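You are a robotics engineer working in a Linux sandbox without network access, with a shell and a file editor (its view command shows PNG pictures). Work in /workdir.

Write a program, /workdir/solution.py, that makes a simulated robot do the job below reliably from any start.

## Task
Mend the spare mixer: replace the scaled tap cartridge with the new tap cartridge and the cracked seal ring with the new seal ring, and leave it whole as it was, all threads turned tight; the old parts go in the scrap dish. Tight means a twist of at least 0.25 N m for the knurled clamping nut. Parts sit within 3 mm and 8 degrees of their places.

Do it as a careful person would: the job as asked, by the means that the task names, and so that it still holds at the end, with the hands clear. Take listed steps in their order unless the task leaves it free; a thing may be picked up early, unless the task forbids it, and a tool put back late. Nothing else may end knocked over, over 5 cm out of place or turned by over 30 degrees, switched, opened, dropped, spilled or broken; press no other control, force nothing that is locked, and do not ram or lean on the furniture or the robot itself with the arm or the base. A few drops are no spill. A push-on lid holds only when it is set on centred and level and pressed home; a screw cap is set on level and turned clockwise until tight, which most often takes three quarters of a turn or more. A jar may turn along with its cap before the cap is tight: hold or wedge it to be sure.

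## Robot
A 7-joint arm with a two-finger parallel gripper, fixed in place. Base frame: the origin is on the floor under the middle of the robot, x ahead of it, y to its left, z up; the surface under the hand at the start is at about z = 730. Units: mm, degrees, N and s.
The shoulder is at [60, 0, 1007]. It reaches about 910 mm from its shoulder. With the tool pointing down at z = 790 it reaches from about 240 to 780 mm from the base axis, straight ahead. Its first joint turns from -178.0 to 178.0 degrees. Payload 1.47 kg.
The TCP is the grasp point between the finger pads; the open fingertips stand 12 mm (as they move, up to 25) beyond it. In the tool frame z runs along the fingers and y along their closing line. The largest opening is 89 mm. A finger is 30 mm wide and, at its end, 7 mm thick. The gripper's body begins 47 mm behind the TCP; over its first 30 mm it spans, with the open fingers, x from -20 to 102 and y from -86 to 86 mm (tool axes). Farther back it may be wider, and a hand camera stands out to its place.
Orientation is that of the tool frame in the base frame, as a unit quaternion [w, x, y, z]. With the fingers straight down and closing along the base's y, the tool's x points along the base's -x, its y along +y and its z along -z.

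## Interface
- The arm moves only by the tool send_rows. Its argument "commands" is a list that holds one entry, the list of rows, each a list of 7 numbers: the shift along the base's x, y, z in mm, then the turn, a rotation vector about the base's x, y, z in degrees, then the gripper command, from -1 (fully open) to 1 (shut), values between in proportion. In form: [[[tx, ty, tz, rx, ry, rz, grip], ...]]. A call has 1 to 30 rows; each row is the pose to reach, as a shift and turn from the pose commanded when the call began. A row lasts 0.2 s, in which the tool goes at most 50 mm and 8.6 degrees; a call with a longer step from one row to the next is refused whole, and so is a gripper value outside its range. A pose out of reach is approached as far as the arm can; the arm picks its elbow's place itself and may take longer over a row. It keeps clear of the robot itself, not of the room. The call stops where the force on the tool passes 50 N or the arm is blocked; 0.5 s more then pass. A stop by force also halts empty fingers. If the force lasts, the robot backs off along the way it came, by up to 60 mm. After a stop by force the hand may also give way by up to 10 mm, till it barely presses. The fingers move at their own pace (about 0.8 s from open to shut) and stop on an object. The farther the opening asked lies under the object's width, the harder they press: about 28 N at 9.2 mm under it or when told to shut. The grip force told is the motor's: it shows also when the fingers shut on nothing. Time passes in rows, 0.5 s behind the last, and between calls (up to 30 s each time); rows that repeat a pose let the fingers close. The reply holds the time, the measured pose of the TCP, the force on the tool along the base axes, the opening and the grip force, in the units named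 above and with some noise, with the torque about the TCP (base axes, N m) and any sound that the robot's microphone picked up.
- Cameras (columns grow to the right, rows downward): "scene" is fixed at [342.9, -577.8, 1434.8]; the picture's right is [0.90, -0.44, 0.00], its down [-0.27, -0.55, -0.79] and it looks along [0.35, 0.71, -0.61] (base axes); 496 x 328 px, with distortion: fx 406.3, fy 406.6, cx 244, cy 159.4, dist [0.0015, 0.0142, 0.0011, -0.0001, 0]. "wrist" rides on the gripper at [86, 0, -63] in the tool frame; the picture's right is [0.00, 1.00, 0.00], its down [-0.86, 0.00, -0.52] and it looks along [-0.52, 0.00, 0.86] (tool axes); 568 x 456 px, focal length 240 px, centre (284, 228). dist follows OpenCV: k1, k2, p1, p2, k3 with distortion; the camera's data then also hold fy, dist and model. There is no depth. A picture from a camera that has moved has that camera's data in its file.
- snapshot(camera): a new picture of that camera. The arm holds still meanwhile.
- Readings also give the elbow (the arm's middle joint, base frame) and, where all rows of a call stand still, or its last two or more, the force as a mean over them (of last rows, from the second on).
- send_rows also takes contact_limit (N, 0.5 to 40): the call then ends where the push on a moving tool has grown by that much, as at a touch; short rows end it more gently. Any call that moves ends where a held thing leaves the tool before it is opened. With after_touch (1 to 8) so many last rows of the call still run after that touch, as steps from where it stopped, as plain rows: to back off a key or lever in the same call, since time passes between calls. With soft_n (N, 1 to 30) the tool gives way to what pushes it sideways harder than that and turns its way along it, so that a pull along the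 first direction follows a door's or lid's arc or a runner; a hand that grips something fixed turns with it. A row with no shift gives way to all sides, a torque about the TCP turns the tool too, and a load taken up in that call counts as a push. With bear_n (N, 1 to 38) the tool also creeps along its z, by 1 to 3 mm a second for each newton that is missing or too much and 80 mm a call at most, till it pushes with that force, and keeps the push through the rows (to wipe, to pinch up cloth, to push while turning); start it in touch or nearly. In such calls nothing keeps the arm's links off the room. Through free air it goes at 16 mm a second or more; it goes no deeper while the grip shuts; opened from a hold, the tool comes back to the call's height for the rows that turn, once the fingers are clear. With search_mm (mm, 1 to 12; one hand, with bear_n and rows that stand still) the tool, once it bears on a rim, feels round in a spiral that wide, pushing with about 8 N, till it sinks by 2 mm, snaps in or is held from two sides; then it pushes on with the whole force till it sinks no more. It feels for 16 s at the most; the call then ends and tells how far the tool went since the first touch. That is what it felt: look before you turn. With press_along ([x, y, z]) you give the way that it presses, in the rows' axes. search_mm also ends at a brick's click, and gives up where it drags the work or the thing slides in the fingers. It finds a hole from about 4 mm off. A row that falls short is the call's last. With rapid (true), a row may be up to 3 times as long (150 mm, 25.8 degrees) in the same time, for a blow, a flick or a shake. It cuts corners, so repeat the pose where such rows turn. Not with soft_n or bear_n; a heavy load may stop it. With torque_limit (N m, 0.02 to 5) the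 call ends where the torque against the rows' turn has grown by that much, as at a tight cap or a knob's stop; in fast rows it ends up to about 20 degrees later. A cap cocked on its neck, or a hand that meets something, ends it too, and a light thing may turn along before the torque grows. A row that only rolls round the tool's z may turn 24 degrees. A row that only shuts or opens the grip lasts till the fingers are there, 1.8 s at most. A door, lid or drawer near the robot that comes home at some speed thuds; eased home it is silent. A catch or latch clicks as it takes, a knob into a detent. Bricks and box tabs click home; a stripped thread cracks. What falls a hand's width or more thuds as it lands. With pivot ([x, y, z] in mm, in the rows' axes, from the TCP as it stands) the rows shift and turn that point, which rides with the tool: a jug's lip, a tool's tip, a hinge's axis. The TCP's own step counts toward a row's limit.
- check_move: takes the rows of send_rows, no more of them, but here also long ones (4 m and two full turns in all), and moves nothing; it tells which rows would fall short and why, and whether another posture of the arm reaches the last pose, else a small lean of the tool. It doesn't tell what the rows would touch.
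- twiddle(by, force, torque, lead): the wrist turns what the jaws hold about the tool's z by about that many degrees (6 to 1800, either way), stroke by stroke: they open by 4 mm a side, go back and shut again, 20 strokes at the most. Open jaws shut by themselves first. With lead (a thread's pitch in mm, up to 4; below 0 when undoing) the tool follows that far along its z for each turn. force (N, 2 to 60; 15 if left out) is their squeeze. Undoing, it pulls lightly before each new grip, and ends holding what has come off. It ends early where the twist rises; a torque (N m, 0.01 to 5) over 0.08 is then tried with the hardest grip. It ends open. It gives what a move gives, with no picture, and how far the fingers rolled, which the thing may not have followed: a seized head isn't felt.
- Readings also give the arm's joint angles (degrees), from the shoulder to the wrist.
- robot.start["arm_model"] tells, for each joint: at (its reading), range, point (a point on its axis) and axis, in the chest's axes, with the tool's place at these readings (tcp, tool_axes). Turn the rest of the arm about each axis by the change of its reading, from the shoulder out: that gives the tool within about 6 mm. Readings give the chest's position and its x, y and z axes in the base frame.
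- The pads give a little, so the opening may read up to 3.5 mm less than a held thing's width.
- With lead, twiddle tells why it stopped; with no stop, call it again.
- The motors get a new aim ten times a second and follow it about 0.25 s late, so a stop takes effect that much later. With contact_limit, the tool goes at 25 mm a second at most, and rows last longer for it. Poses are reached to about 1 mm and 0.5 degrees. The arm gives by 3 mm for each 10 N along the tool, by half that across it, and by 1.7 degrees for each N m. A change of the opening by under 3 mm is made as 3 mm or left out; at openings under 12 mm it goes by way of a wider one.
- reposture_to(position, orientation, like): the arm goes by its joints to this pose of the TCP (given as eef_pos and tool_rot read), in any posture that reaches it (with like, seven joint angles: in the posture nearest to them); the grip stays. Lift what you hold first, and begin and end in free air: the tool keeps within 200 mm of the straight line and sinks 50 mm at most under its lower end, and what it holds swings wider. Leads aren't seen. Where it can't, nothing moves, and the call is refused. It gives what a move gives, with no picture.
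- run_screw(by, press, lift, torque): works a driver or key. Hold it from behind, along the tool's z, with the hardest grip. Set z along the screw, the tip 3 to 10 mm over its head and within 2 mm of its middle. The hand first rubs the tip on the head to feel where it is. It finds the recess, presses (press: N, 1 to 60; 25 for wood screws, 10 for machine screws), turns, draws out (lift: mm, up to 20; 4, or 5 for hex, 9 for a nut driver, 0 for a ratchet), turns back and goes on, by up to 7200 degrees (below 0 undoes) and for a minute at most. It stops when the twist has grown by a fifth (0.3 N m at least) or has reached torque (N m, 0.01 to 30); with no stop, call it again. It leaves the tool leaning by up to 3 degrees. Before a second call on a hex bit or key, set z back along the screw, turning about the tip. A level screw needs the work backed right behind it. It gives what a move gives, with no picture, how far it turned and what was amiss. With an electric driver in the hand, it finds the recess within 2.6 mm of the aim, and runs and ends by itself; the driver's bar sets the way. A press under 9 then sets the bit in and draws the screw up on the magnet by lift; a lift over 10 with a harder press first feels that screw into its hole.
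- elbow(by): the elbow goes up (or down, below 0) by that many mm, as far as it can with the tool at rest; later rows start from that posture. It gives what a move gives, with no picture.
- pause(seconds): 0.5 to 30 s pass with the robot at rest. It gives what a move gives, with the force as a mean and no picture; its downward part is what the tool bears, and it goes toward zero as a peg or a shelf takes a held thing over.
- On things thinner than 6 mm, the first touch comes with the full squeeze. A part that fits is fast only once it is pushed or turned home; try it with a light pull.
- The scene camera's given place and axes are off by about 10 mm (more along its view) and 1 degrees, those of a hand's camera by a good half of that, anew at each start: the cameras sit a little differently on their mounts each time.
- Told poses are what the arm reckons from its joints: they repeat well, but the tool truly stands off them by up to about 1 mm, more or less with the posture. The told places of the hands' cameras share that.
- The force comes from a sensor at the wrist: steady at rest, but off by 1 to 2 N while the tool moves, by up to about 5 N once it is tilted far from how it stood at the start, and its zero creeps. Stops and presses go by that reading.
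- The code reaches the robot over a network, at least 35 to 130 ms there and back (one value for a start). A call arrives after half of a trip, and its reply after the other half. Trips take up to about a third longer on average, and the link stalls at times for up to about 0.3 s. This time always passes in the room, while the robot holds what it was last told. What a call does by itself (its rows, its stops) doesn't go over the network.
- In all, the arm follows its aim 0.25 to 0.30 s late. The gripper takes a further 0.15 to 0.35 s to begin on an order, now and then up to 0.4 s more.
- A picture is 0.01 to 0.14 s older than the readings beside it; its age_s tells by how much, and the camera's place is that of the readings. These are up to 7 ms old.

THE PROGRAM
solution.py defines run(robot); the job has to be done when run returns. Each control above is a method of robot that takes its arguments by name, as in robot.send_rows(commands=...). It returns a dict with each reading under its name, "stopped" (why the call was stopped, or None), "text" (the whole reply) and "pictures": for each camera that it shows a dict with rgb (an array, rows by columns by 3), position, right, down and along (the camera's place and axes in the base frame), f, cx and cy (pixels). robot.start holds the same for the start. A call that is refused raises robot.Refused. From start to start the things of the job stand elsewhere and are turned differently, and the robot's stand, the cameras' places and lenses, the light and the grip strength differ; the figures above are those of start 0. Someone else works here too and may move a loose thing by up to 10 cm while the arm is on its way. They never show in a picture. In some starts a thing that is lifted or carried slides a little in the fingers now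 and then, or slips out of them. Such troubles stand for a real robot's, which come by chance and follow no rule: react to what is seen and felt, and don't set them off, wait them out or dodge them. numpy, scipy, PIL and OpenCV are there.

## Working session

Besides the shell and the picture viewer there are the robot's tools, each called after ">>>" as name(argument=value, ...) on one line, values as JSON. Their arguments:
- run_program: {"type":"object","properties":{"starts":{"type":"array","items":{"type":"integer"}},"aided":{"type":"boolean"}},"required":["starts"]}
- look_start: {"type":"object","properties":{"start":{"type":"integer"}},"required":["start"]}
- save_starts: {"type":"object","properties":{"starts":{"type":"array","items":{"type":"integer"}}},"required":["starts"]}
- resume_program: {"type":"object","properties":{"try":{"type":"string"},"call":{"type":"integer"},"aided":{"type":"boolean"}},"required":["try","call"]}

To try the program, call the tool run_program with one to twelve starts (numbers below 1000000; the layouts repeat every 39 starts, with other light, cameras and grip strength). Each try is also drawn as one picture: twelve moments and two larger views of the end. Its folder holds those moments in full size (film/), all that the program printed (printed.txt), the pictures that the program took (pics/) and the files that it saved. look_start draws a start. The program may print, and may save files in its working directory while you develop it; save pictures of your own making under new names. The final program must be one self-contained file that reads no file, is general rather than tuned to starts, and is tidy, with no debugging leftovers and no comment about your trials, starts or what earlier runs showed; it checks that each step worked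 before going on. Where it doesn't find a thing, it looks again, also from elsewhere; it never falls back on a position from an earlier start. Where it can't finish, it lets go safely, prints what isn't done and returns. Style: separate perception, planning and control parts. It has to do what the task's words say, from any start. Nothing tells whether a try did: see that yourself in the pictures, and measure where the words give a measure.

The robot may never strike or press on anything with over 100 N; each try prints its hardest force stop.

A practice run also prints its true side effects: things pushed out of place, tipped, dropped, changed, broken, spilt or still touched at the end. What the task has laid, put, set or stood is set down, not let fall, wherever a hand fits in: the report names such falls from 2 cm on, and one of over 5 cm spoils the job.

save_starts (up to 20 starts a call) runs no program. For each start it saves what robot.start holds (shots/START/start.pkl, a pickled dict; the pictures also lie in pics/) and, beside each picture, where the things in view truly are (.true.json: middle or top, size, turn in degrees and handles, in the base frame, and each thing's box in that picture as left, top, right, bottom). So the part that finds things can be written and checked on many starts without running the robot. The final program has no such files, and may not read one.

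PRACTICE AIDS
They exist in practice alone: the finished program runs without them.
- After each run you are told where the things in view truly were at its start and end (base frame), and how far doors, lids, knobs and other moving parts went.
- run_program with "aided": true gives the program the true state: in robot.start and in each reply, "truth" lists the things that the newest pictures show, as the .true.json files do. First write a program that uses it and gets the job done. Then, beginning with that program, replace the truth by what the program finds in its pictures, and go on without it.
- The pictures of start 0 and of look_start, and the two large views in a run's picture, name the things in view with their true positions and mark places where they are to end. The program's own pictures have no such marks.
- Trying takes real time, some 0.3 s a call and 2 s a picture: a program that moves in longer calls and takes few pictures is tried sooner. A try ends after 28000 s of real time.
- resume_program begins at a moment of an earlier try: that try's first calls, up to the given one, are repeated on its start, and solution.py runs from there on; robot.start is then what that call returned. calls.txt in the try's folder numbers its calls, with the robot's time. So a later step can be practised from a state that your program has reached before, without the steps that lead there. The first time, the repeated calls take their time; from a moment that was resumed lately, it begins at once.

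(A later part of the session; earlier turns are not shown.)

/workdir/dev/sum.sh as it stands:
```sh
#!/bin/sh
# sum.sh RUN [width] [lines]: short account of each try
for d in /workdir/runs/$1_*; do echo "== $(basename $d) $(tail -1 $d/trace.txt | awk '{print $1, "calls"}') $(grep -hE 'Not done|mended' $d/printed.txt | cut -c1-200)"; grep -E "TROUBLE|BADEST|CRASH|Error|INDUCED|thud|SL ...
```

```bash
cd /workdir; dev/sum.sh 051 150 14; tail -30 runs/051_start79/trace.txt | cut -c1-200
```

```text
== 051_start45 322 calls The mixer is mended.
 21 confirmed True 0.47/0.09 [ 356.2 -356. 764. ] yaw 20 tilt 0 | err [-0.8 -1. -0. ] truth yaw 110 tilt 0
 28 TROUBLE Lost the part slipped out of the fingers at [ 515.4 -349.8 841.3] w 14.0
 39 confirmed True 0.24/0.58/0.25/0.29 [ 599.1 -169. 746. ] yaw 35 tilt 90 | err [ 0.1 -0. -1. ] truth yaw 35 tilt 90
 156 shift_aside new ring
 168 TROUBLE Lost the part slipped out of the fingers at [ 380.8 -368.9 768.9] w 0.0
 180 confirmed True 0.49 [ 392.7 -349.3 734. ] yaw -1 tilt 0 | err [ 0.7 -0.3 -0. ] truth yaw 54 tilt 0
 270 shift_aside handle
 286 locate handle [286] 0.40/0.30/0.26/0.29 [ 732.1 -123.7 743. ] yaw 137 tilt 0 | err [431.1 265.3 -0. ] truth yaw 142 tilt 0 BADEST 4.1s
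 292 locate handle [292] 0.05/0.22/0.20/0.22/0.23 [347.1 -16.2 743. ] yaw 47 tilt 0 | err [ 46.1 372.8 0. ] truth yaw 142 tilt 0 BADEST 1.0s
 298 confirmed True 0.38/0.27/0.35/0.32 [ 303.7 -389.7 743. ] yaw 142 tilt 0 | err [ 2.7 -0.7 -0. ] truth yaw 142 tilt 0
== 051_start78 400 calls The mixer is mended.
 13 locate scrap dish [7, 9, 11, 13] 0.49 [ 706.6 -164.9 743.8] yaw -92 tilt 0 | err [0.6 3.1 0. ] truth yaw -92 tilt 0 BADEST 1.4s
 19 confirmed True 0.47/0.16 [672.6 258.6 764. ] yaw 13 tilt 0 | err [-1.4 0.6 0. ] truth yaw 98 tilt 0
 131 shift_aside scaled cartridge
 148 locate cracked ring [148] 0.35/0.36 [ 542.7 -186.2 733. ] yaw -170 tilt 0 | err [ 3.7 4.8 -1. ] truth yaw -151 tilt 0 BADEST 0.2s
 153 TROUBLE Lost the part slipped out of the fingers at [ 556.4 -201.6 850.3] w 0.0
 165 confirmed True 0.34 [ 500.2 -172.6 734. ] yaw -0 tilt 0 | err [4.2 5.4 0. ] truth yaw -53 tilt 180 BADEST
 167 locate cracked ring [167] 0.38/0.37 [ 502.8 -173. 734. ] yaw -0 tilt 0 | err [6.8 5. 0. ] truth yaw -53 tilt 180 BADEST 0.2s
 187 TROUBLE Lost the part slipped out of the fingers at [413.9 -90.9 868.4] w 22.0
 198 confirmed True 0.38/0.23 [427.1 -83.7 764. ] yaw 59 tilt 0 | err [2.1 0.3 0. ] truth yaw -117 tilt 0
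 213 locate scaled cartridge [213] 0.45 [ 681.5 -209.6 768. ] yaw 86 tilt 0 | err [2.5 2.4 0. ] truth yaw -100 tilt 0 BADEST 0.3s
 221 locate new cartridge [221] 0.46 [671.1 259. 764. ] yaw -80 tilt 0 | err [-2.9 1. 0. ] truth yaw 98 tilt 0 BADEST 0.2s
 223 locate new cartridge [223] 0.45 [670.9 259.3 764. ] yaw -76 tilt 0 | err [-3.1 1.3 -0. ] truth yaw 98 tilt 0 BADEST 0.2s
 228 hold kept 0.39 [662.9 59.6 898.2] yaw -90 tilt 0 | err [-3.1 1.6 0.2] truth yaw 91 tilt 0 BADEST
 248 keyed [-0.5 -0. 2.2]
== 051_start79 289 calls Not done: press the dome cover on (there is no place to look from); press the handle on; see that the old parts are in the scrap dish; see that the mixer is whole
 14 locate new cartridge [7, 9, 11, 14] 0.37/0.14 [714.9 235.6 764. ] yaw 40 tilt 0 | err [ 0.9 -3.4 -0. ] truth yaw -175 tilt 0 BADEST 3.9s
 20 confirmed True 0.43/0.08 [715.4 236.5 764. ] yaw 8 tilt 0 | err [ 1.4 -2.5 -0. ] truth yaw -175 tilt 0
 134 shift_aside scaled cartridge
 142 hold SLID [-1.2 0.3 1.8] 0.33 [386.1 57.2 842.5] yaw -91 tilt 1 | err [-0.9 0.2 -1.5] truth yaw -89 tilt 0
 160 hold SLID [-2.9 -0.3 -0.9] 0.42 [ 643.2 -205.7 817.4] yaw 113 tilt 2 | err [ 0.2 -0.7 -0.6] truth yaw -155 tilt 2
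 283 locate dome cover [283] -0.00/0.28/0.51/0.15 [170.5 194.5 756.6] yaw 86 tilt 90 | err [-349.5 -34.5 6.6] truth yaw -61 tilt 0 BADEST 1.1s
 283 TROUBLE NoWay there is no place to look from at [591.1 182.5 827.3] w 72.4
 284 locate dome cover [284] 0.00/0.32/0.51/0.14 [170.6 194.8 756.6] yaw 87 tilt 90 | err [-349.4 -34.2 6.6] truth yaw -61 tilt 0 BADEST 1.1s
 284 TROUBLE NoWay there is no place to look from at [591.1 182.5 827.3] w 72.4
 285 locate dome cover [285] 0.00/0.26/0.51/0.14 [170.7 194.8 756.6] yaw 86 tilt 90 | err [-349.3 -34.2 6.6] truth yaw -61 tilt 0 BADEST 1.0s
 285 TROUBLE NoWay there is no place to look from at [591.1 182.5 827.3] w 72.4
 286 locate dome cover [286] 0.00/0.28/0.51/0.14 [170.1 194.8 756.6] yaw 87 tilt 90 | err [-349.9 -34.2 6.6] truth yaw -61 tilt 0 BADEST 1.1s
 286 TROUBLE NoWay there is no place to look from at [591.1 182.5 827.3] w 72.4
 287 locate dome cover [287] 0.00/0.31/0.50/0.13 [170.5 194.8 756.6] yaw 87 tilt 90 | err [-349.5 -34.2 6.6] truth yaw -61 tilt 0 BADEST 1.0s
== 051_start80 271 calls The mixer is mended.
 16 locate new cartridge [9, 12, 14, 16] 0.28/0.13 [726. 215.8 764. ] yaw 7 tilt 0 | err [ 0. -3.2 -0. ] truth yaw -176 tilt 0 BADEST 4.2s
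 22 confirmed True 0.39/0.09 [726.3 217.1 764. ] yaw 7 tilt 0 | err [ 0.3 -1.9 -0. ] truth yaw -176 tilt 0
 200 hold SLID [-0.2 0.1 6.3] 0.41 [614.2 57. 910.8] yaw -90 tilt 1 | err [-0.8 0. -1.2] truth yaw 112 tilt 0
== 051_start81 269 calls The mixer is mended.
== 051_start82 340 calls The mixer is mended.
 21 confirmed True 0.45 [ 673.8 -128.6 743.7] yaw -67 tilt 0 | err [ 0.8 -0.6 0. ] truth yaw -66 tilt 0
 29 * send_rows {} [564.3 132.6 901.3] F [-0.1 -0.2 -0.1] w 16.8 j7 47 heard: thud | stopped in row 16: the held thing left the tool
 29 TROUBLE Lost the part slipped out of the fingers at [564.3 132.6 901.3] w 16.8
 40 confirmed True 0.29/0.21/-1.00/0.59 [607.4 78.6 743. ] yaw -96 tilt 180 | err [ 0.4 -0.4 -0. ] truth yaw -96 tilt 180
 167 keyed [ 0.3 -0.3 1. ]
 213 hold SLID [-0.6 -0. 6. ] 0.48 [714.6 57.8 911.2] yaw -90 tilt 1 | err [-0.4 -0.2 -0.8] truth yaw 22 tilt 0
 262 shift_aside handle
 279 shift_aside handle
 288 hold SLID [-0.3 -0.4 0.3] 0.46 [531.6 78.8 832.1] yaw 149 tilt 42 | err [ 1.6 1.8 -1.9] truth yaw 151 tilt 42 BADEST
 294 locate handle [294] 0.49/0.51/0.46/-1.00 [734.4 495.1 743. ] yaw 10 tilt 0 | err [211.4 432.1 -0. ] truth yaw 151 tilt 0 BADEST 3.9s
 294 shift_aside handle
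 300 locate handle [300] 0.04/0.27/-1.00/-1.00/0.56 [532.9 91.5 743. ] yaw -11 tilt 180 | err [ 9.9 28.5 -0. ] truth yaw 151 tilt 0 BADEST 1.5s
 306 confirmed True 0.52/0.33/0.39/0.31 [523.9 63.7 743. ] yaw 151 tilt 0 | err [0.9 0.7 0. ] truth yaw 151 tilt 0
== 051_start83 287 calls The mixer is mended.
 15 locate scrap dish [9, 11, 13, 15] 0.32 [ 697.2 -267.4 743.7] yaw -83 tilt 0 | err [-4.8 31.6 0. ] truth yaw -83 tilt 0 BADEST 1.3s
 21 confirmed True 0.45 [ 701.9 -299.3 743.7] yaw -82 tilt 0 | err [-0.1 -0.3 0. ] truth yaw -83 tilt 0
 198 TROUBLE Lost the part slipped out of the fingers at [ 559.8 -131.3 906.5] w 17.3
 209 confirmed True 0.57/0.16/0.31 [ 558.9 -148.2 741.5] yaw 0 tilt 0 | err [-1.1 -0.2 -0.5] truth yaw 48 tilt 0
 217 hold SLID [-0.4 0.1 7.1] 0.48 [713.8 57.2 910.5] yaw 15 tilt 0 | err [-1.2 -0.8 -0.5] truth yaw 67 tilt 1
== 051_start85 256 calls The mixer is mended.
 77 hold SLID [-1.2 -0.1 7.3] 0.48 [463.6 232.1 813.8] yaw -90 tilt 2 | err [-1.4 0.1 -1.2] truth yaw 127 tilt 0
 283    transfer w 52.6 lean 0 roll 4 0.1s
 284     locate dome cover [284] 0.00/0.32/0.51/0.14 [170.6 194.8 756.6] yaw 87 tilt 90 | err [-349.4  -34.2    6.6] truth yaw -61 tilt 0 BADEST 1.1s
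 284      TROUBLE NoWay there is no place to look from at [591.1 182.5 827.3] w 72.4
 284  press_on dome cover
 284   take dome cover
 284    transfer w 52.6 lean 0 roll 4 0.1s
 285     locate dome cover [285] 0.00/0.26/0.51/0.14 [170.7 194.8 756.6] yaw 86 tilt 90 | err [-349.3  -34.2    6.6] truth yaw -61 tilt 0 BADEST 1.0s
 285      TROUBLE NoWay there is no place to look from at [591.1 182.5 827.3] w 72.4
 285  press_on dome cover
 285   take dome cover
 285    transfer w 52.6 lean 0 roll 4 0.1s
 286     locate dome cover [286] 0.00/0.28/0.51/0.14 [170.1 194.8 756.6] yaw 87 tilt 90 | err [-349.9  -34.2    6.6] truth yaw -61 tilt 0 BADEST 1.1s
 286      TROUBLE NoWay there is no place to look from at [591.1 182.5 827.3] w 72.4
 286  press_on dome cover
 286   take dome cover
 286    transfer w 52.6 lean 0 roll 4 0.1s
 287     locate dome cover [287] 0.00/0.31/0.50/0.13 [170.5 194.8 756.6] yaw 87 tilt 90 | err [-349.5  -34.2    6.6] truth yaw -61 tilt 0 BADEST 1.0s
 287      TROUBLE NoWay there is no place to look from at [591.1 182.5 827.3] w 72.4
 287  press_on dome cover
 287   take dome cover
 287    transfer w 52.6 lean 0 roll 4 0.1s
 288     locate dome cover [288] 0.00/0.28/0.52/0.13 [170.8 194.7 756.6] yaw 86 tilt 90 | err [-349.2  -34.3    6.6] truth yaw -61 tilt 0 BADEST 1.0s
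 288      TROUBLE NoWay there is no place to look from at [591.1 182.5 827.3] w 72.4
 288  press_on dome cover
 288   take dome cover
 288    transfer w 52.6 lean 0 roll 4 0.1s
 289     locate dome cover [289] -0.00/0.27/0.52/0.14 [170.7 194.8 756.6] yaw 86 tilt 90 | err [-349.3  -34.2    6.6] truth yaw -61 tilt 0 BADEST 1.1s
 289      TROUBLE NoWay there is no place to look from at [591.1 182.5 827.3] w 72.4
 289  stand_back
 289  cpu 76 s, mem 244 MB
```

```bash
cd /workdir; cat src/3_perception.py
```

```text
# =====================================================================================
# Perception
# =====================================================================================

ON_TABLE = (4, 4, 0, 0, 0, 5)
ON_AXIS = (0.7, 0.7, 3, 0.5, 0.5, 4)
ANYHOW = (2, 2, 2, 4, 4, 4)
IN_HAND = (1, 0.2, 1, 0.2, 3, 2)
HINT, LIKELY, SURE, PLAIN = 0.14, 0.2, 0.25, 0.4
FAINTNESS = {"chrome": 1.35, "mottled": 1.35}

Sighting = namedtuple("Sighting", "pose score")


def ramp(values, low, high):
    return ((values - low) / (high - low)).clip(0, 1)


def slopes_of(image):
    smooth = cv2.GaussianBlur(image, (0, 0), 0.8)
    return [np.atleast_3d(cv2.Sobel(smooth, cv2.CV_32F, *order, scale=0.125))
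            for order in ((1, 0), (0, 1))]


def bearing_of(across, down, faint):
    """The edges' direction as a doubled angle, of length one where they are far from faint."""
    peak = cv2.dilate((across ** 2 + down ** 2).sum(axis=2), np.ones((3, 3), np.uint8))
    double = np.dstack([(across ** 2 - down ** 2).sum(axis=2), 2 * (across * down).sum(axis=2)])
    return double / (peak + faint ** 2)[..., None]


def read_at(image, pixels):
    """The picture's values at an array of pixels, interpolated."""
    flat = pixels.reshape(-1, 2)
    padded = np.zeros(((len(flat) // 1024 + 1) * 1024, 2), np.float32)
    padded[:len(flat)] = flat
    values = cv2.remap(image, padded.reshape(-1, 1024, 2), None, cv2.INTER_LINEAR)
    return values.reshape(len(padded), -1)[:len(flat)].reshape(pixels.shape[:-1] + image.shape[2:])


class View:
    """A picture with its camera's pose, prepared for finding edges and colours."""

    def __init__(self, picture, camera, hand, table_colour):
        """The hand lists the shapes, with their poses, that come along with the camera."""
        self.camera, self.hand = camera, hand
        self.focal, self.centre = picture["f"], np.array([picture["cx"], picture["cy"]])
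        rgb = np.asarray(picture["rgb"]).astype(np.float32)
        self.size = np.array(rgb.shape[1::-1])
        scaled = rgb / np.float32(table_colour * np.median(rgb.mean(axis=2)) / table_colour.mean())
        red, green, blue = cv2.split(scaled)
        self.slopes = slopes_of(cv2.merge([(red + green + blue) / 3, 0.9 * (blue - red),
                                           0.9 * (green - (red + blue) / 2)]))
        energy = sum(slope ** 2 for slope in self.slopes).sum(axis=2)
        self.faint = 3.0 * float(np.sqrt(np.percentile(energy, 30)))
        red, green, blue = cv2.split(np.log(cv2.GaussianBlur(scaled, (0, 0), 0.7) + 0.07))
        self.light, self.blueness, self.redness = (red + green + blue) / 3, blue - red, red - green
        self.fields = {}

    @property
    def eye(self):
        return self.camera[:3, 3]

    def project(self, points):
        local = (points - self.eye) @ self.camera[:3, :3]
        return self.centre + self.focal * local[..., :2] / np.maximum(local[..., 2:], 1.0)

    def project_shifted(self, points, shifts):
        """The pixels of the points, once for each of the shifts."""
        local, moves = ((rows @ self.camera[:3, :3]).T.astype(np.float32) for rows in (points - self.eye, shifts))
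        x, y, depth = local[:, None, :] + moves[:, :, None]
        scale = np.float32(self.focal) / np.maximum(depth, 1)
        return np.stack([x * scale + float(self.centre[0]), y * scale + float(self.centre[1])], axis=-1)

    def shows(self, points, margin=4):
        pixels = self.project(points)
        ahead = (points - self.eye) @ self.camera[:3, 2] > 20
        return ahead & ((pixels > margin) & (pixels < self.size - 1 - margin)).all(axis=-1)

    def on_plane(self, pixels, z):
        """The points at this height that the pixels show."""
        rays = np.c_[(pixels - self.centre) / self.focal, np.ones(len(pixels))] @ self.camera[:3, :3].T
        return self.eye + rays * (z - self.eye[2]) / np.minimum(rays[:, 2:], -1e-3)

    def pixel_size(self, point):
        return np.linalg.norm(point - self.eye) / self.focal

    def paint(self, colour):
        """How much each pixel looks like this colour, from 0 to 1; shadows do not count.

        Chrome counts twice where it is grey, since half of it mirrors the table.
        """
        if colour not in self.fields:
            self.fields[colour] = self.measure(colour)
        return self.fields[colour]

    def measure(self, colour):
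        if colour == "blue":
            return ramp(self.blueness, 0.3, 0.6)
        if colour == "red":
            return ramp(self.redness, 0.4, 0.75)
        if colour == "brass":
            return ramp(-self.blueness, 0.25, 0.55) * (1 - self.paint("red"))
        if colour == "grey":
            return ramp(cv2.GaussianBlur(self.blueness, (0, 0), 1.0), 0.05, 0.13)
        if colour == "chrome":
            return 2 * self.paint("grey") ** 2
        if colour == "dark":
            surround = cv2.morphologyEx(self.light, cv2.MORPH_CLOSE, np.ones((25, 25), np.uint8))
            return ramp(surround - self.light, 0.2, 0.7) * (1 - self.paint("blue"))
        if colour == "plain":
            return np.maximum(self.paint("grey"), self.paint("dark")) * (1 - self.paint("blue"))
        return self.mottling()

    def mottling(self):
        """Limescale has about the table's colour, but it is blotchy."""
        blue, red = (cv2.GaussianBlur(part, (0, 0), 2.0) for part in (self.blueness, self.redness))
        grain = np.sqrt(cv2.cornerMinEigenVal(cv2.GaussianBlur(self.light, (0, 0), 1.2), 9).clip(0))
        beige = (1 - ramp(red, 0.2, 0.4)) * (1 - ramp(blue, 0.08, 0.18)) * ramp(self.light, -1.5, -1.2)
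        return cv2.morphologyEx(beige * ramp(grain / np.percentile(grain, 30), 1.8, 3.2),
                                cv2.MORPH_OPEN, np.ones((7, 7), np.uint8))

    def spots(self, colour, z, others):
        """The points at this height that show the colour, but for those behind the others."""
        points = self.on_plane(2 * np.argwhere(self.paint(colour)[::2, ::2] > 0.5)[:, ::-1], z)
        points = points[np.hypot(points[:, 0], points[:, 1]) < 1200]
        return points[~hidden_by([*self.hand, *others], points, self.eye)]

    def outline(self, shape, pose, others, spacing=3.0):
        """A shape's edge points in this picture (in the shape's frame) and their normals."""
        step = spacing * self.pixel_size(pose[:3, 3])
        nearby = [other for other in self.hand if other[0] is not shape]
        points, tangents = visible_edges(shape, pose, self.eye, step, [*nearby, *others])
        shown = self.shows(apply(pose, points))
        points, tangents = points[shown], tangents[shown]
        along = unit(self.project(apply(pose, points + 0.2 * tangents))
                     - self.project(apply(pose, points)))
        return points, along[:, ::-1] * (1, -1)

    def without(self, things):
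        """This view without the edges of the hand and of the things, each a shape with its pose."""
        kept = np.ones(self.light.shape, np.uint8)
        for shape, pose in [*self.hand, *things]:
            points = apply(pose, self.outline(shape, pose, things)[0])
            for pixel in self.project(points).round().astype(int).tolist():
                cv2.circle(kept, pixel, int(2.5 + 1 / self.pixel_size(pose[:3, 3])), 0, -1)
        view = copy.copy(self)
        view.slopes, view.fields = [slope * kept[..., None] for slope in self.slopes], {}
        return view

    def agreement(self, pixels, normals, blur):
        """How well the picture's edges run as the given ones do, from -1 to 1 for each pixel."""
        if blur not in self.fields:
            field = bearing_of(*self.slopes, self.faint)
            self.fields[blur] = cv2.GaussianBlur(field, (0, 0), blur).astype(np.float32)
        double = np.c_[normals[:, 0] ** 2 - normals[:, 1] ** 2, 2 * normals[:, 0] * normals[:, 1]]
        values = read_at(self.fields[blur], pixels)
        return values[..., 0] * double[:, 0] + values[..., 1] * double[:, 1]

    def nearest_edges(self, pixels, normals, reach):
        """How far along each normal the likeliest edge lies, and how sure that edge is."""
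        offsets = np.arange(-reach - 0.5, reach + 0.51, 0.5)
        spots = pixels[:, None] + offsets[:, None] * normals[:, None]
        side = normals[:, None, ::-1] * (1, -1)
        slope = sum(read_at(part, spots + aside * side) * normals[:, None, axis, None]
                    for axis, part in enumerate(self.slopes) for aside in (-1.0, 0.0, 1.0))
        strength = np.linalg.norm(slope, axis=2) / 3
        before, here, after = strength[:, :-2], strength[:, 1:-1], strength[:, 2:]
        merit = np.sqrt(here) * np.exp(-0.5 * (offsets[1:-1] / reach) ** 2)
        merit *= (here >= before) & (here > after)
        best = np.arange(len(pixels)), merit.argmax(axis=1)
        before, here, after = before[best], here[best], after[best]
        fine = 0.25 * (after - before) / np.maximum(2 * here - before - after, 1e-9)
        sure = here ** 2 / (here ** 2 + self.faint ** 2) * (merit[best] > 0)
        return offsets[1:-1][best[1]] + fine.clip(-0.5, 0.5), sure


class Camera:
    """The hand's camera: makes views of its pictures and learns how it sits on the hand."""

    def __init__(self, picture, tool):
        """It starts from a picture in which the table lies under the hand."""
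        told = shift(np.asarray(picture["position"]))
        axes = np.column_stack([picture[axis] for axis in ("right", "down", "along")])
        told[:3, :3] = Rotation.from_matrix(axes).as_matrix()
        self.mount = self.told_mount = inverse(tool) @ told
        rgb = np.asarray(picture["rgb"])
        rows, columns = rgb.shape[:2]
        patch = rgb[rows // 4:rows // 2, columns // 3:2 * columns // 3]
        self.table_colour = np.median(cv2.blur(patch.astype(np.float32), (5, 5)), axis=(0, 1))

    def view(self, picture, tool, opening, load=()):
        hand = [(blind_shape(opening), tool),
                *((thing.shape, tool @ hold) for thing, hold in load)]
        return View(picture, tool @ self.mount, hand, self.table_colour)

    def calibrate(self, shape, guess, views):
        """Fit a fixed shape and the camera's mount at once, and give the shape's pose."""
        pose, correction = fit(shape, guess, views, (8, 8, 0, 0, 0, 4), (), guess, (8, 8, 8, 1, 1, 1))
        self.mount = self.mount @ correction
        return pose


def grid(reach, step):
    """Level shifts that cover a square."""
    steps = spread_over(-reach, reach, step)
    return np.array([(x, y, 0.0) for x in steps for y in steps])


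def best_slide(view, pixels, normals, reach):
    """The shift of an outline, within so many pixels, that lays it best on the picture's edges."""
    slides = grid(reach, 1.0)[:, :2]
    score = view.agreement(pixels + slides[:, None], normals, 1.2).mean(axis=1)
    return slides[(score * (1 - 0.15 * (slides ** 2).sum(axis=1) / reach ** 2)).argmax()]


def nudged(pose, change):
    return pose @ shift(change[:3]) @ turn(change[3:])


def fit(shape, guess, views, spread, others, frame, mount=None):
    """Lay a shape's edges on the pictures, and give its pose and a correction of the cameras.

    Spread is how far the guess may be off along and about the axes of the frame.  With such a
    spread for the mount, the views' cameras are corrected as well.
    """
    prior = 1.0 / np.maximum(np.r_[spread, np.zeros(6) if mount is None else mount], 1e-5) ** 2
    cameras = [view.camera for view in views]
    state, pose = np.zeros(12), guess
    for stage, reach in enumerate((4.0, 3.0, 2.5, 2.0, 1.5)):
        sliding = mount is not None and stage == 0
        matches = []
        for view in views:
            points, normals = view.outline(shape, pose, others)
            if len(points) >= 6:
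                pixels = view.project(apply(pose, points))
                pixels += best_slide(view, pixels, normals, 16) if sliding else 0
                offsets, sure = view.nearest_edges(pixels, normals, reach)
                matches.append((view, points, normals, (pixels * normals).sum(axis=1) + offsets, sure))
        if not matches:
            break
        for width in (30.0, 4.0, 2.0) if sliding else (0.6 * reach,) * 3:
            rows, misses, weights = (np.concatenate(part) for part in zip(
                *(linearise(nudged(frame, state[:6]), pose, *match) for match in matches)))
            weights = weights / (1 + (misses / width) ** 2) ** 2
            normal = rows.T @ (rows * weights[:, None])
            state -= np.linalg.solve(normal + np.diag(prior), rows.T @ (weights * misses) + prior * state)
            pose = nudged(frame, state[:6]) @ inverse(frame) @ guess
            if mount is not None:
                for view, camera in zip(views, cameras):
                    view.camera = nudged(camera, state[6:])
    return pose, nudged(np.eye(4), state[6:])


def linearise(frame, pose, view, points, normals, targets, sure):
    """How far the edge points miss their edges, and how that changes with shape and camera."""
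    world = apply(pose, points)
    local = apply(inverse(view.camera), world)
    pull = np.c_[normals, -(normals * local[:, :2]).sum(axis=1) / local[:, 2]] * view.focal / local[:, 2:]
    framed = pull @ view.camera[:3, :3].T @ frame[:3, :3]
    rows = np.c_[framed, np.radians(np.cross(apply(inverse(frame), world), framed)),
                 -pull, -np.radians(np.cross(local, pull))]
    return rows, (view.project(world) * normals).sum(axis=1) - targets, sure


def filling(thing, pose, views, others, shifts=np.zeros((1, 3))):
    """How much of the thing's face shows its colour, for each of the shifts."""
    total, count = np.full(len(shifts), 0.5), 1
    for view in views if len(thing.face) else ():
        points = apply(pose, thing.face)
        points = points[view.shows(points) & ~hidden_by([(thing.shape, pose), *view.hand, *others], points, view.eye)]
        total += read_at(view.paint(thing.colour), view.project_shifted(points, shifts)).sum(axis=1)
        count += len(points)
    return total / count


def likeness(thing, pose, views, others, shifts=np.zeros((1, 3)), blur=0.5, spacing=3.0):
    """How well the pictures show the thing at this pose, for each of the shifts: 1 at best."""
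    total, count = np.zeros(len(shifts)), 0
    for view in views:
        points, normals = view.outline(thing.shape, pose, others, spacing)
        pixels = view.project_shifted(apply(pose, points), shifts)
        total += view.agreement(pixels, normals, blur).sum(axis=1)
        count += len(points)
    return total / (count + 50 / spacing) * ramp(filling(thing, pose, views, others, shifts), 0.1, 0.5)


def likeliest(thing, guesses, shifts, views, others):
    """The best few of the guesses, each slid to where it is likeliest."""
    slid = []
    for guess in guesses:
        scores = likeness(thing, guess, views, others, shifts, 1.2, max(4.0, thing.radius / 20))
        slid.append(Sighting(shift(shifts[scores.argmax()]) @ guess, scores.max()))
    return [seen.pose for seen in sorted(slid, key=lambda seen: -seen.score)[:5]]


def fitted(thing, guesses, spread, views, others, axes=np.eye(4)):
    """The sightings that come of fitting each guess; the spread counts along the given axes."""
    poses = [fit(thing.shape, guess, views, spread, others, shift(apply(guess, thing.centre) - axes[:3, 3]) @ axes)[0]
             for guess in guesses]
    return [Sighting(pose, likeness(thing, pose, views, others)[0]) for pose in poses]


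def best_of(sightings):
    return max(sightings, key=lambda seen: seen.score, default=Sighting(None, -1.0))


def poses_on_table(thing, guesses, reach, views, world):
    """Sightings of a thing that lies within this reach of one of the guesses."""
    size = min((view.pixel_size(guess[:3, 3]) for view in views for guess in guesses), default=1.0)
    others = world.around(thing)
    guesses = likeliest(thing, guesses, grid(reach, max(1.5 * size, reach / 20)), views, others)
    if thing.grips and not thing.round:
        guesses = [likeliest(thing, [turned_about(guess, guess[:3, 3], (0, 0, yaw)) for yaw in range(-9, 10, 3)],
                             grid(6 * size, size), views, others)[0] for guess in guesses]
    return [Sighting(pose, score * FAINTNESS.get(thing.colour, 1.0))
            for pose, score in fitted(thing, guesses, ON_TABLE, views, others)
            if thing is world.card or world.has_room(thing, pose)]


def patches(points, size):
    """The middles of the largest clusters among points on the table."""
    cell = 5.0
    edges = np.arange(-1200, 1201, cell)
    counts = np.histogram2d(points[:, 0], points[:, 1], (edges, edges))[0]
    density = cv2.GaussianBlur(counts, (0, 0), 0.6 * size / cell)
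    peaks = np.argwhere((density == cv2.dilate(density, np.ones((5, 5), np.uint8))) & (density > 0.01))
    peaks = peaks[np.argsort(-density[tuple(peaks.T)])][:8]
    return [np.r_[edges[peak] + cell / 2, TABLE] for peak in peaks]


def in_sight(thing, pose, views, others):
    """The largest share of a thing at this pose that a picture has in full sight."""
    points = apply(pose, thing.skin[::3])
    return max(np.mean(view.shows(points) & ~hidden_by([*view.hand, *others], points, view.eye)) for view in views)


def search_table(thing, views, world, anyhow=True):
    """The best sighting of a thing wherever the pictures show its colour; it most likely stands upright."""
    others, size = world.around(thing), min(thing.radius, 55)
    views = [view.without(others) for view in views]
    spots = np.vstack([view.spots(thing.colour, TABLE + min(thing.centre[2], 25), others) for view in views])
    places = [(*place[:2], TABLE if thing is world.dish else world.floor_at(place))
              for place in patches(spots[world.within_area(spots) > 10], size)]
    sightings = []
    for rest in (thing.standing, *(thing.tumbled if anyhow else ())):
        poses = [upright(*place, yaw) @ rest for place in places for yaw in thing.yaws(rest)]
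        for pose, score in poses_on_table(thing, poses, size, views, world):
            odds = ramp(in_sight(thing, pose, views, others), 0.2, 0.6) * (1.0 if rest is thing.standing else 0.9)
            sightings.append(Sighting(pose, score * odds))
    return best_of(sightings)


def locate(thing, views, world, least=SURE):
    """A sighting of a loose thing where it is thought to be, or else elsewhere with at least this score."""
    near = best_of([])
    if thing.pose is not None and not world.on_mixer(thing):
        guesses = [turned_about(thing.pose, thing.middle, (0, 0, yaw))
                   for yaw in thing.yaws(thing.pose) if abs(yaw) <= 40]
        near = best_of(poses_on_table(thing, guesses, 8, views, world))
    if near.score < PLAIN:
        far = search_table(thing, views, world, near.score < 0.3 or tilt_of(near.pose) > 30)
        if far.score >= max(least, near.score + 0.08):
            return far
    return near if near.score >= min(least, LIKELY) else None


def showing_through(part, pose, views, things):
    """How well the pictures show those edges of the things that the part would hide at this pose."""
    scores = [np.zeros(20)]
    for view, thing in itertools.product(views, things):
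        others = [(other.shape, other.pose) for other in things if other is not thing]
        points, normals = view.outline(thing.shape, thing.pose, others)
        points = apply(thing.pose, points)
        behind = hidden_by([(part.shape, pose)], points, view.eye)
        scores.append(view.agreement(view.project(points[behind]), normals[behind], 0.5))
    return max(0.0, float(np.concatenate(scores).mean()))


def pose_on_mixer(part, yaw, views, world):
    """The best sighting of a part that rests somehow on top of the mixer, turned by about this yaw."""
    middle = world.seat(part)[:3, 3] + part.centre[2] * UP
    leans = [0 * UP] + [tilt * level(way) for tilt in (12, 24, 36) for way in range(0, 360, 30)]
    guesses = [shift(middle) @ turn(lean) @ upright(0, 0, -part.centre[2], yaw + more)
               for lean in leans for more in ((0,) if part.round else (-20, 0, 20))]
    aside = np.arange(-9, 9.1, 1.5)
    shifts = lattice(aside, aside, np.arange(0, max(168 - part.seat, 25), 1.5))
    stack = [thing for thing in world.stack() if thing is not part]
    others = world.around(part)
    sightings = fitted(part, likeliest(part, guesses, shifts, views, others), ANYHOW, views, others)
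    return best_of(Sighting(pose, score - 0.5 * showing_through(part, pose, views, stack)) for pose, score in sightings)


def held_pose(part, tool, hold, view, others):
    """A sighting of a held part: as it was taken, unless it has plainly slid in the fingers."""
    guesses = [tool @ turned_about(hold, (0, 0, 15), (0, tilt, 0)) for tilt in range(-30, 31, 5)]
    shifts = lattice(spread_over(-5, 5, 0.8), (0,), spread_over(-8, 13, 0.8)) @ tool[:3, :3].T
    slid = best_of(fitted(part, likeliest(part, guesses, shifts, [view], others), IN_HAND, [view], others, tool))
    kept = likeness(part, tool @ hold, [view], others, grid(0.7, 0.7) @ view.camera[:3, :3].T).max()
    return slid if slid.score > max(SURE, kept + 0.12) else Sighting(tool @ hold, kept)


def search_card(views, world):
    """Look for the card, which faces the robot from somewhere behind the mixer."""
    mixer = world.mixer.pose[:3, 3]
    ahead = upright(*mixer, heading(mixer))
    poses = [ahead @ upright(130, aside, 0, yaw) for aside in (-200, 0, 200) for yaw in range(-45, 46, 4)]
    return best_of(poses_on_table(world.card, poses, 110, views, world))


def rib_contrast(pose, views, others):
    """How plainly a blue cartridge's pale rib shows where this pose has it; None if that side is not seen."""
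    rib, contrasts = heading(-pose[:3, 1]), []
    points = np.array([pose[:3, 3] + radius * level(rib + aside) + UP * z
                       for aside, radius in ((-20, 17.3), (0, 19.0), (20, 17.3)) for z in (29, 32, 35, 37)])
    for view in views:
        if (abs(wrap(rib - heading(view.eye - pose[:3, 3]))) < 55 and view.shows(points).all()
                and not hidden_by([*view.hand, *others], points, view.eye).any()):
            one, middle, other = read_at(view.blueness, view.project(points)).reshape(3, -1).mean(axis=1)
            contrasts.append(min(one, other) - middle)
    return max(contrasts, default=None)


def keyed_pose(cartridge, views, others):
    """A standing cartridge's pose with its rib where it shows, or else out of sight; and how plainly it shows."""
    def merit(pose):
        contrast = rib_contrast(pose, views, others)
        return (0.25 if contrast is None else contrast) + 2 * likeness(cartridge, pose, views, others)[0]
    guess = max((cartridge.pose @ turn(0, 0, side + more) for side in SIDES for more in range(-16, 17, 4)), key=merit)
    return Sighting(fit(cartridge.shape, guess, views, ON_TABLE, others, guess)[0],
                    rib_contrast(guess, views, others) or 0.0)


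def ring_is_seated(mixer, views):
    """Whether the top of the mixer's brass neck shows all round, and something else right under it."""
    bare, covered = [], []
    for view in views:
        towards = heading(view.eye - mixer.pose[:3, 3])
        upper, lower = (view.project(np.array([[mixer.pose[:3, 3] + 20 * level(towards + aside) + UP * z
                                                for z in heights] for aside in range(-45, 46, 15)]))
                        for heights in ((113.5, 115, 116.5), (104, 105.5, 107)))
        darker = ramp(read_at(view.light, upper).mean(axis=1) - read_at(view.light, lower).mean(axis=1), 0.25, 0.6)
        bare.append(read_at(view.paint("brass"), upper).mean())
        covered.append(np.maximum(darker, 1 - read_at(view.paint("brass"), lower).mean(axis=1)).mean())
    return min(bare) > 0.8 and min(covered) > 0.6


def evenness(ring, pose, views, others, shifts):
    """How nearly a ring would be of one colour at this pose, for each of the shifts: 1 at best."""
    skin = apply(pose, circles((22, 0), (23.6, 2), (23.6, 6), (22, 8), (20.4, 2), (20.4, 6)))
    spreads = []
    for view in views:
        points = skin[view.shows(skin) & ~hidden_by([(ring.shape, pose), *view.hand, *others], skin, view.eye)]
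        if len(points):
            pixels = view.project_shifted(points, shifts)
            colours = np.stack([read_at(part, pixels) for part in (view.light, view.blueness, view.redness)], -1)
            offsets = (colours - np.median(colours, axis=1, keepdims=True)) * (1, 2, 2)
            spreads.append(np.linalg.norm(offsets, axis=2).clip(0, 0.7).mean(axis=1))
    return np.exp(-2 * np.mean(spreads, axis=0)) if spreads else 0.0


def ring_on(cartridge, ring, perches, expected, views, others):
    """The best sighting of a ring on one of its perches; it may be expected to hang in some direction."""
    aside = (-1.5, -0.5, 0.5, 1.5)
    shifts, best = lattice(aside, aside, (-2, -1, 0, 1, 2)), (-np.inf, None)
    for perch in perches:
        for direction in range(0, 360, 10) if perch.aside else (0,):
            pose = perched(cartridge, direction, perch)
            scores = likeness(ring, pose, views, others, shifts)
            merits = scores * evenness(ring, pose, views, others, shifts) * perch.odds
            if expected is not None and perch.tilt:
                merits *= 0.9 + 0.1 * np.cos(np.radians(direction - expected))
            if merits.max() > best[0]:
                best = merits.max(), Sighting(shift(shifts[merits.argmax()]) @ pose, scores[merits.argmax()])
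    return best[1]
```

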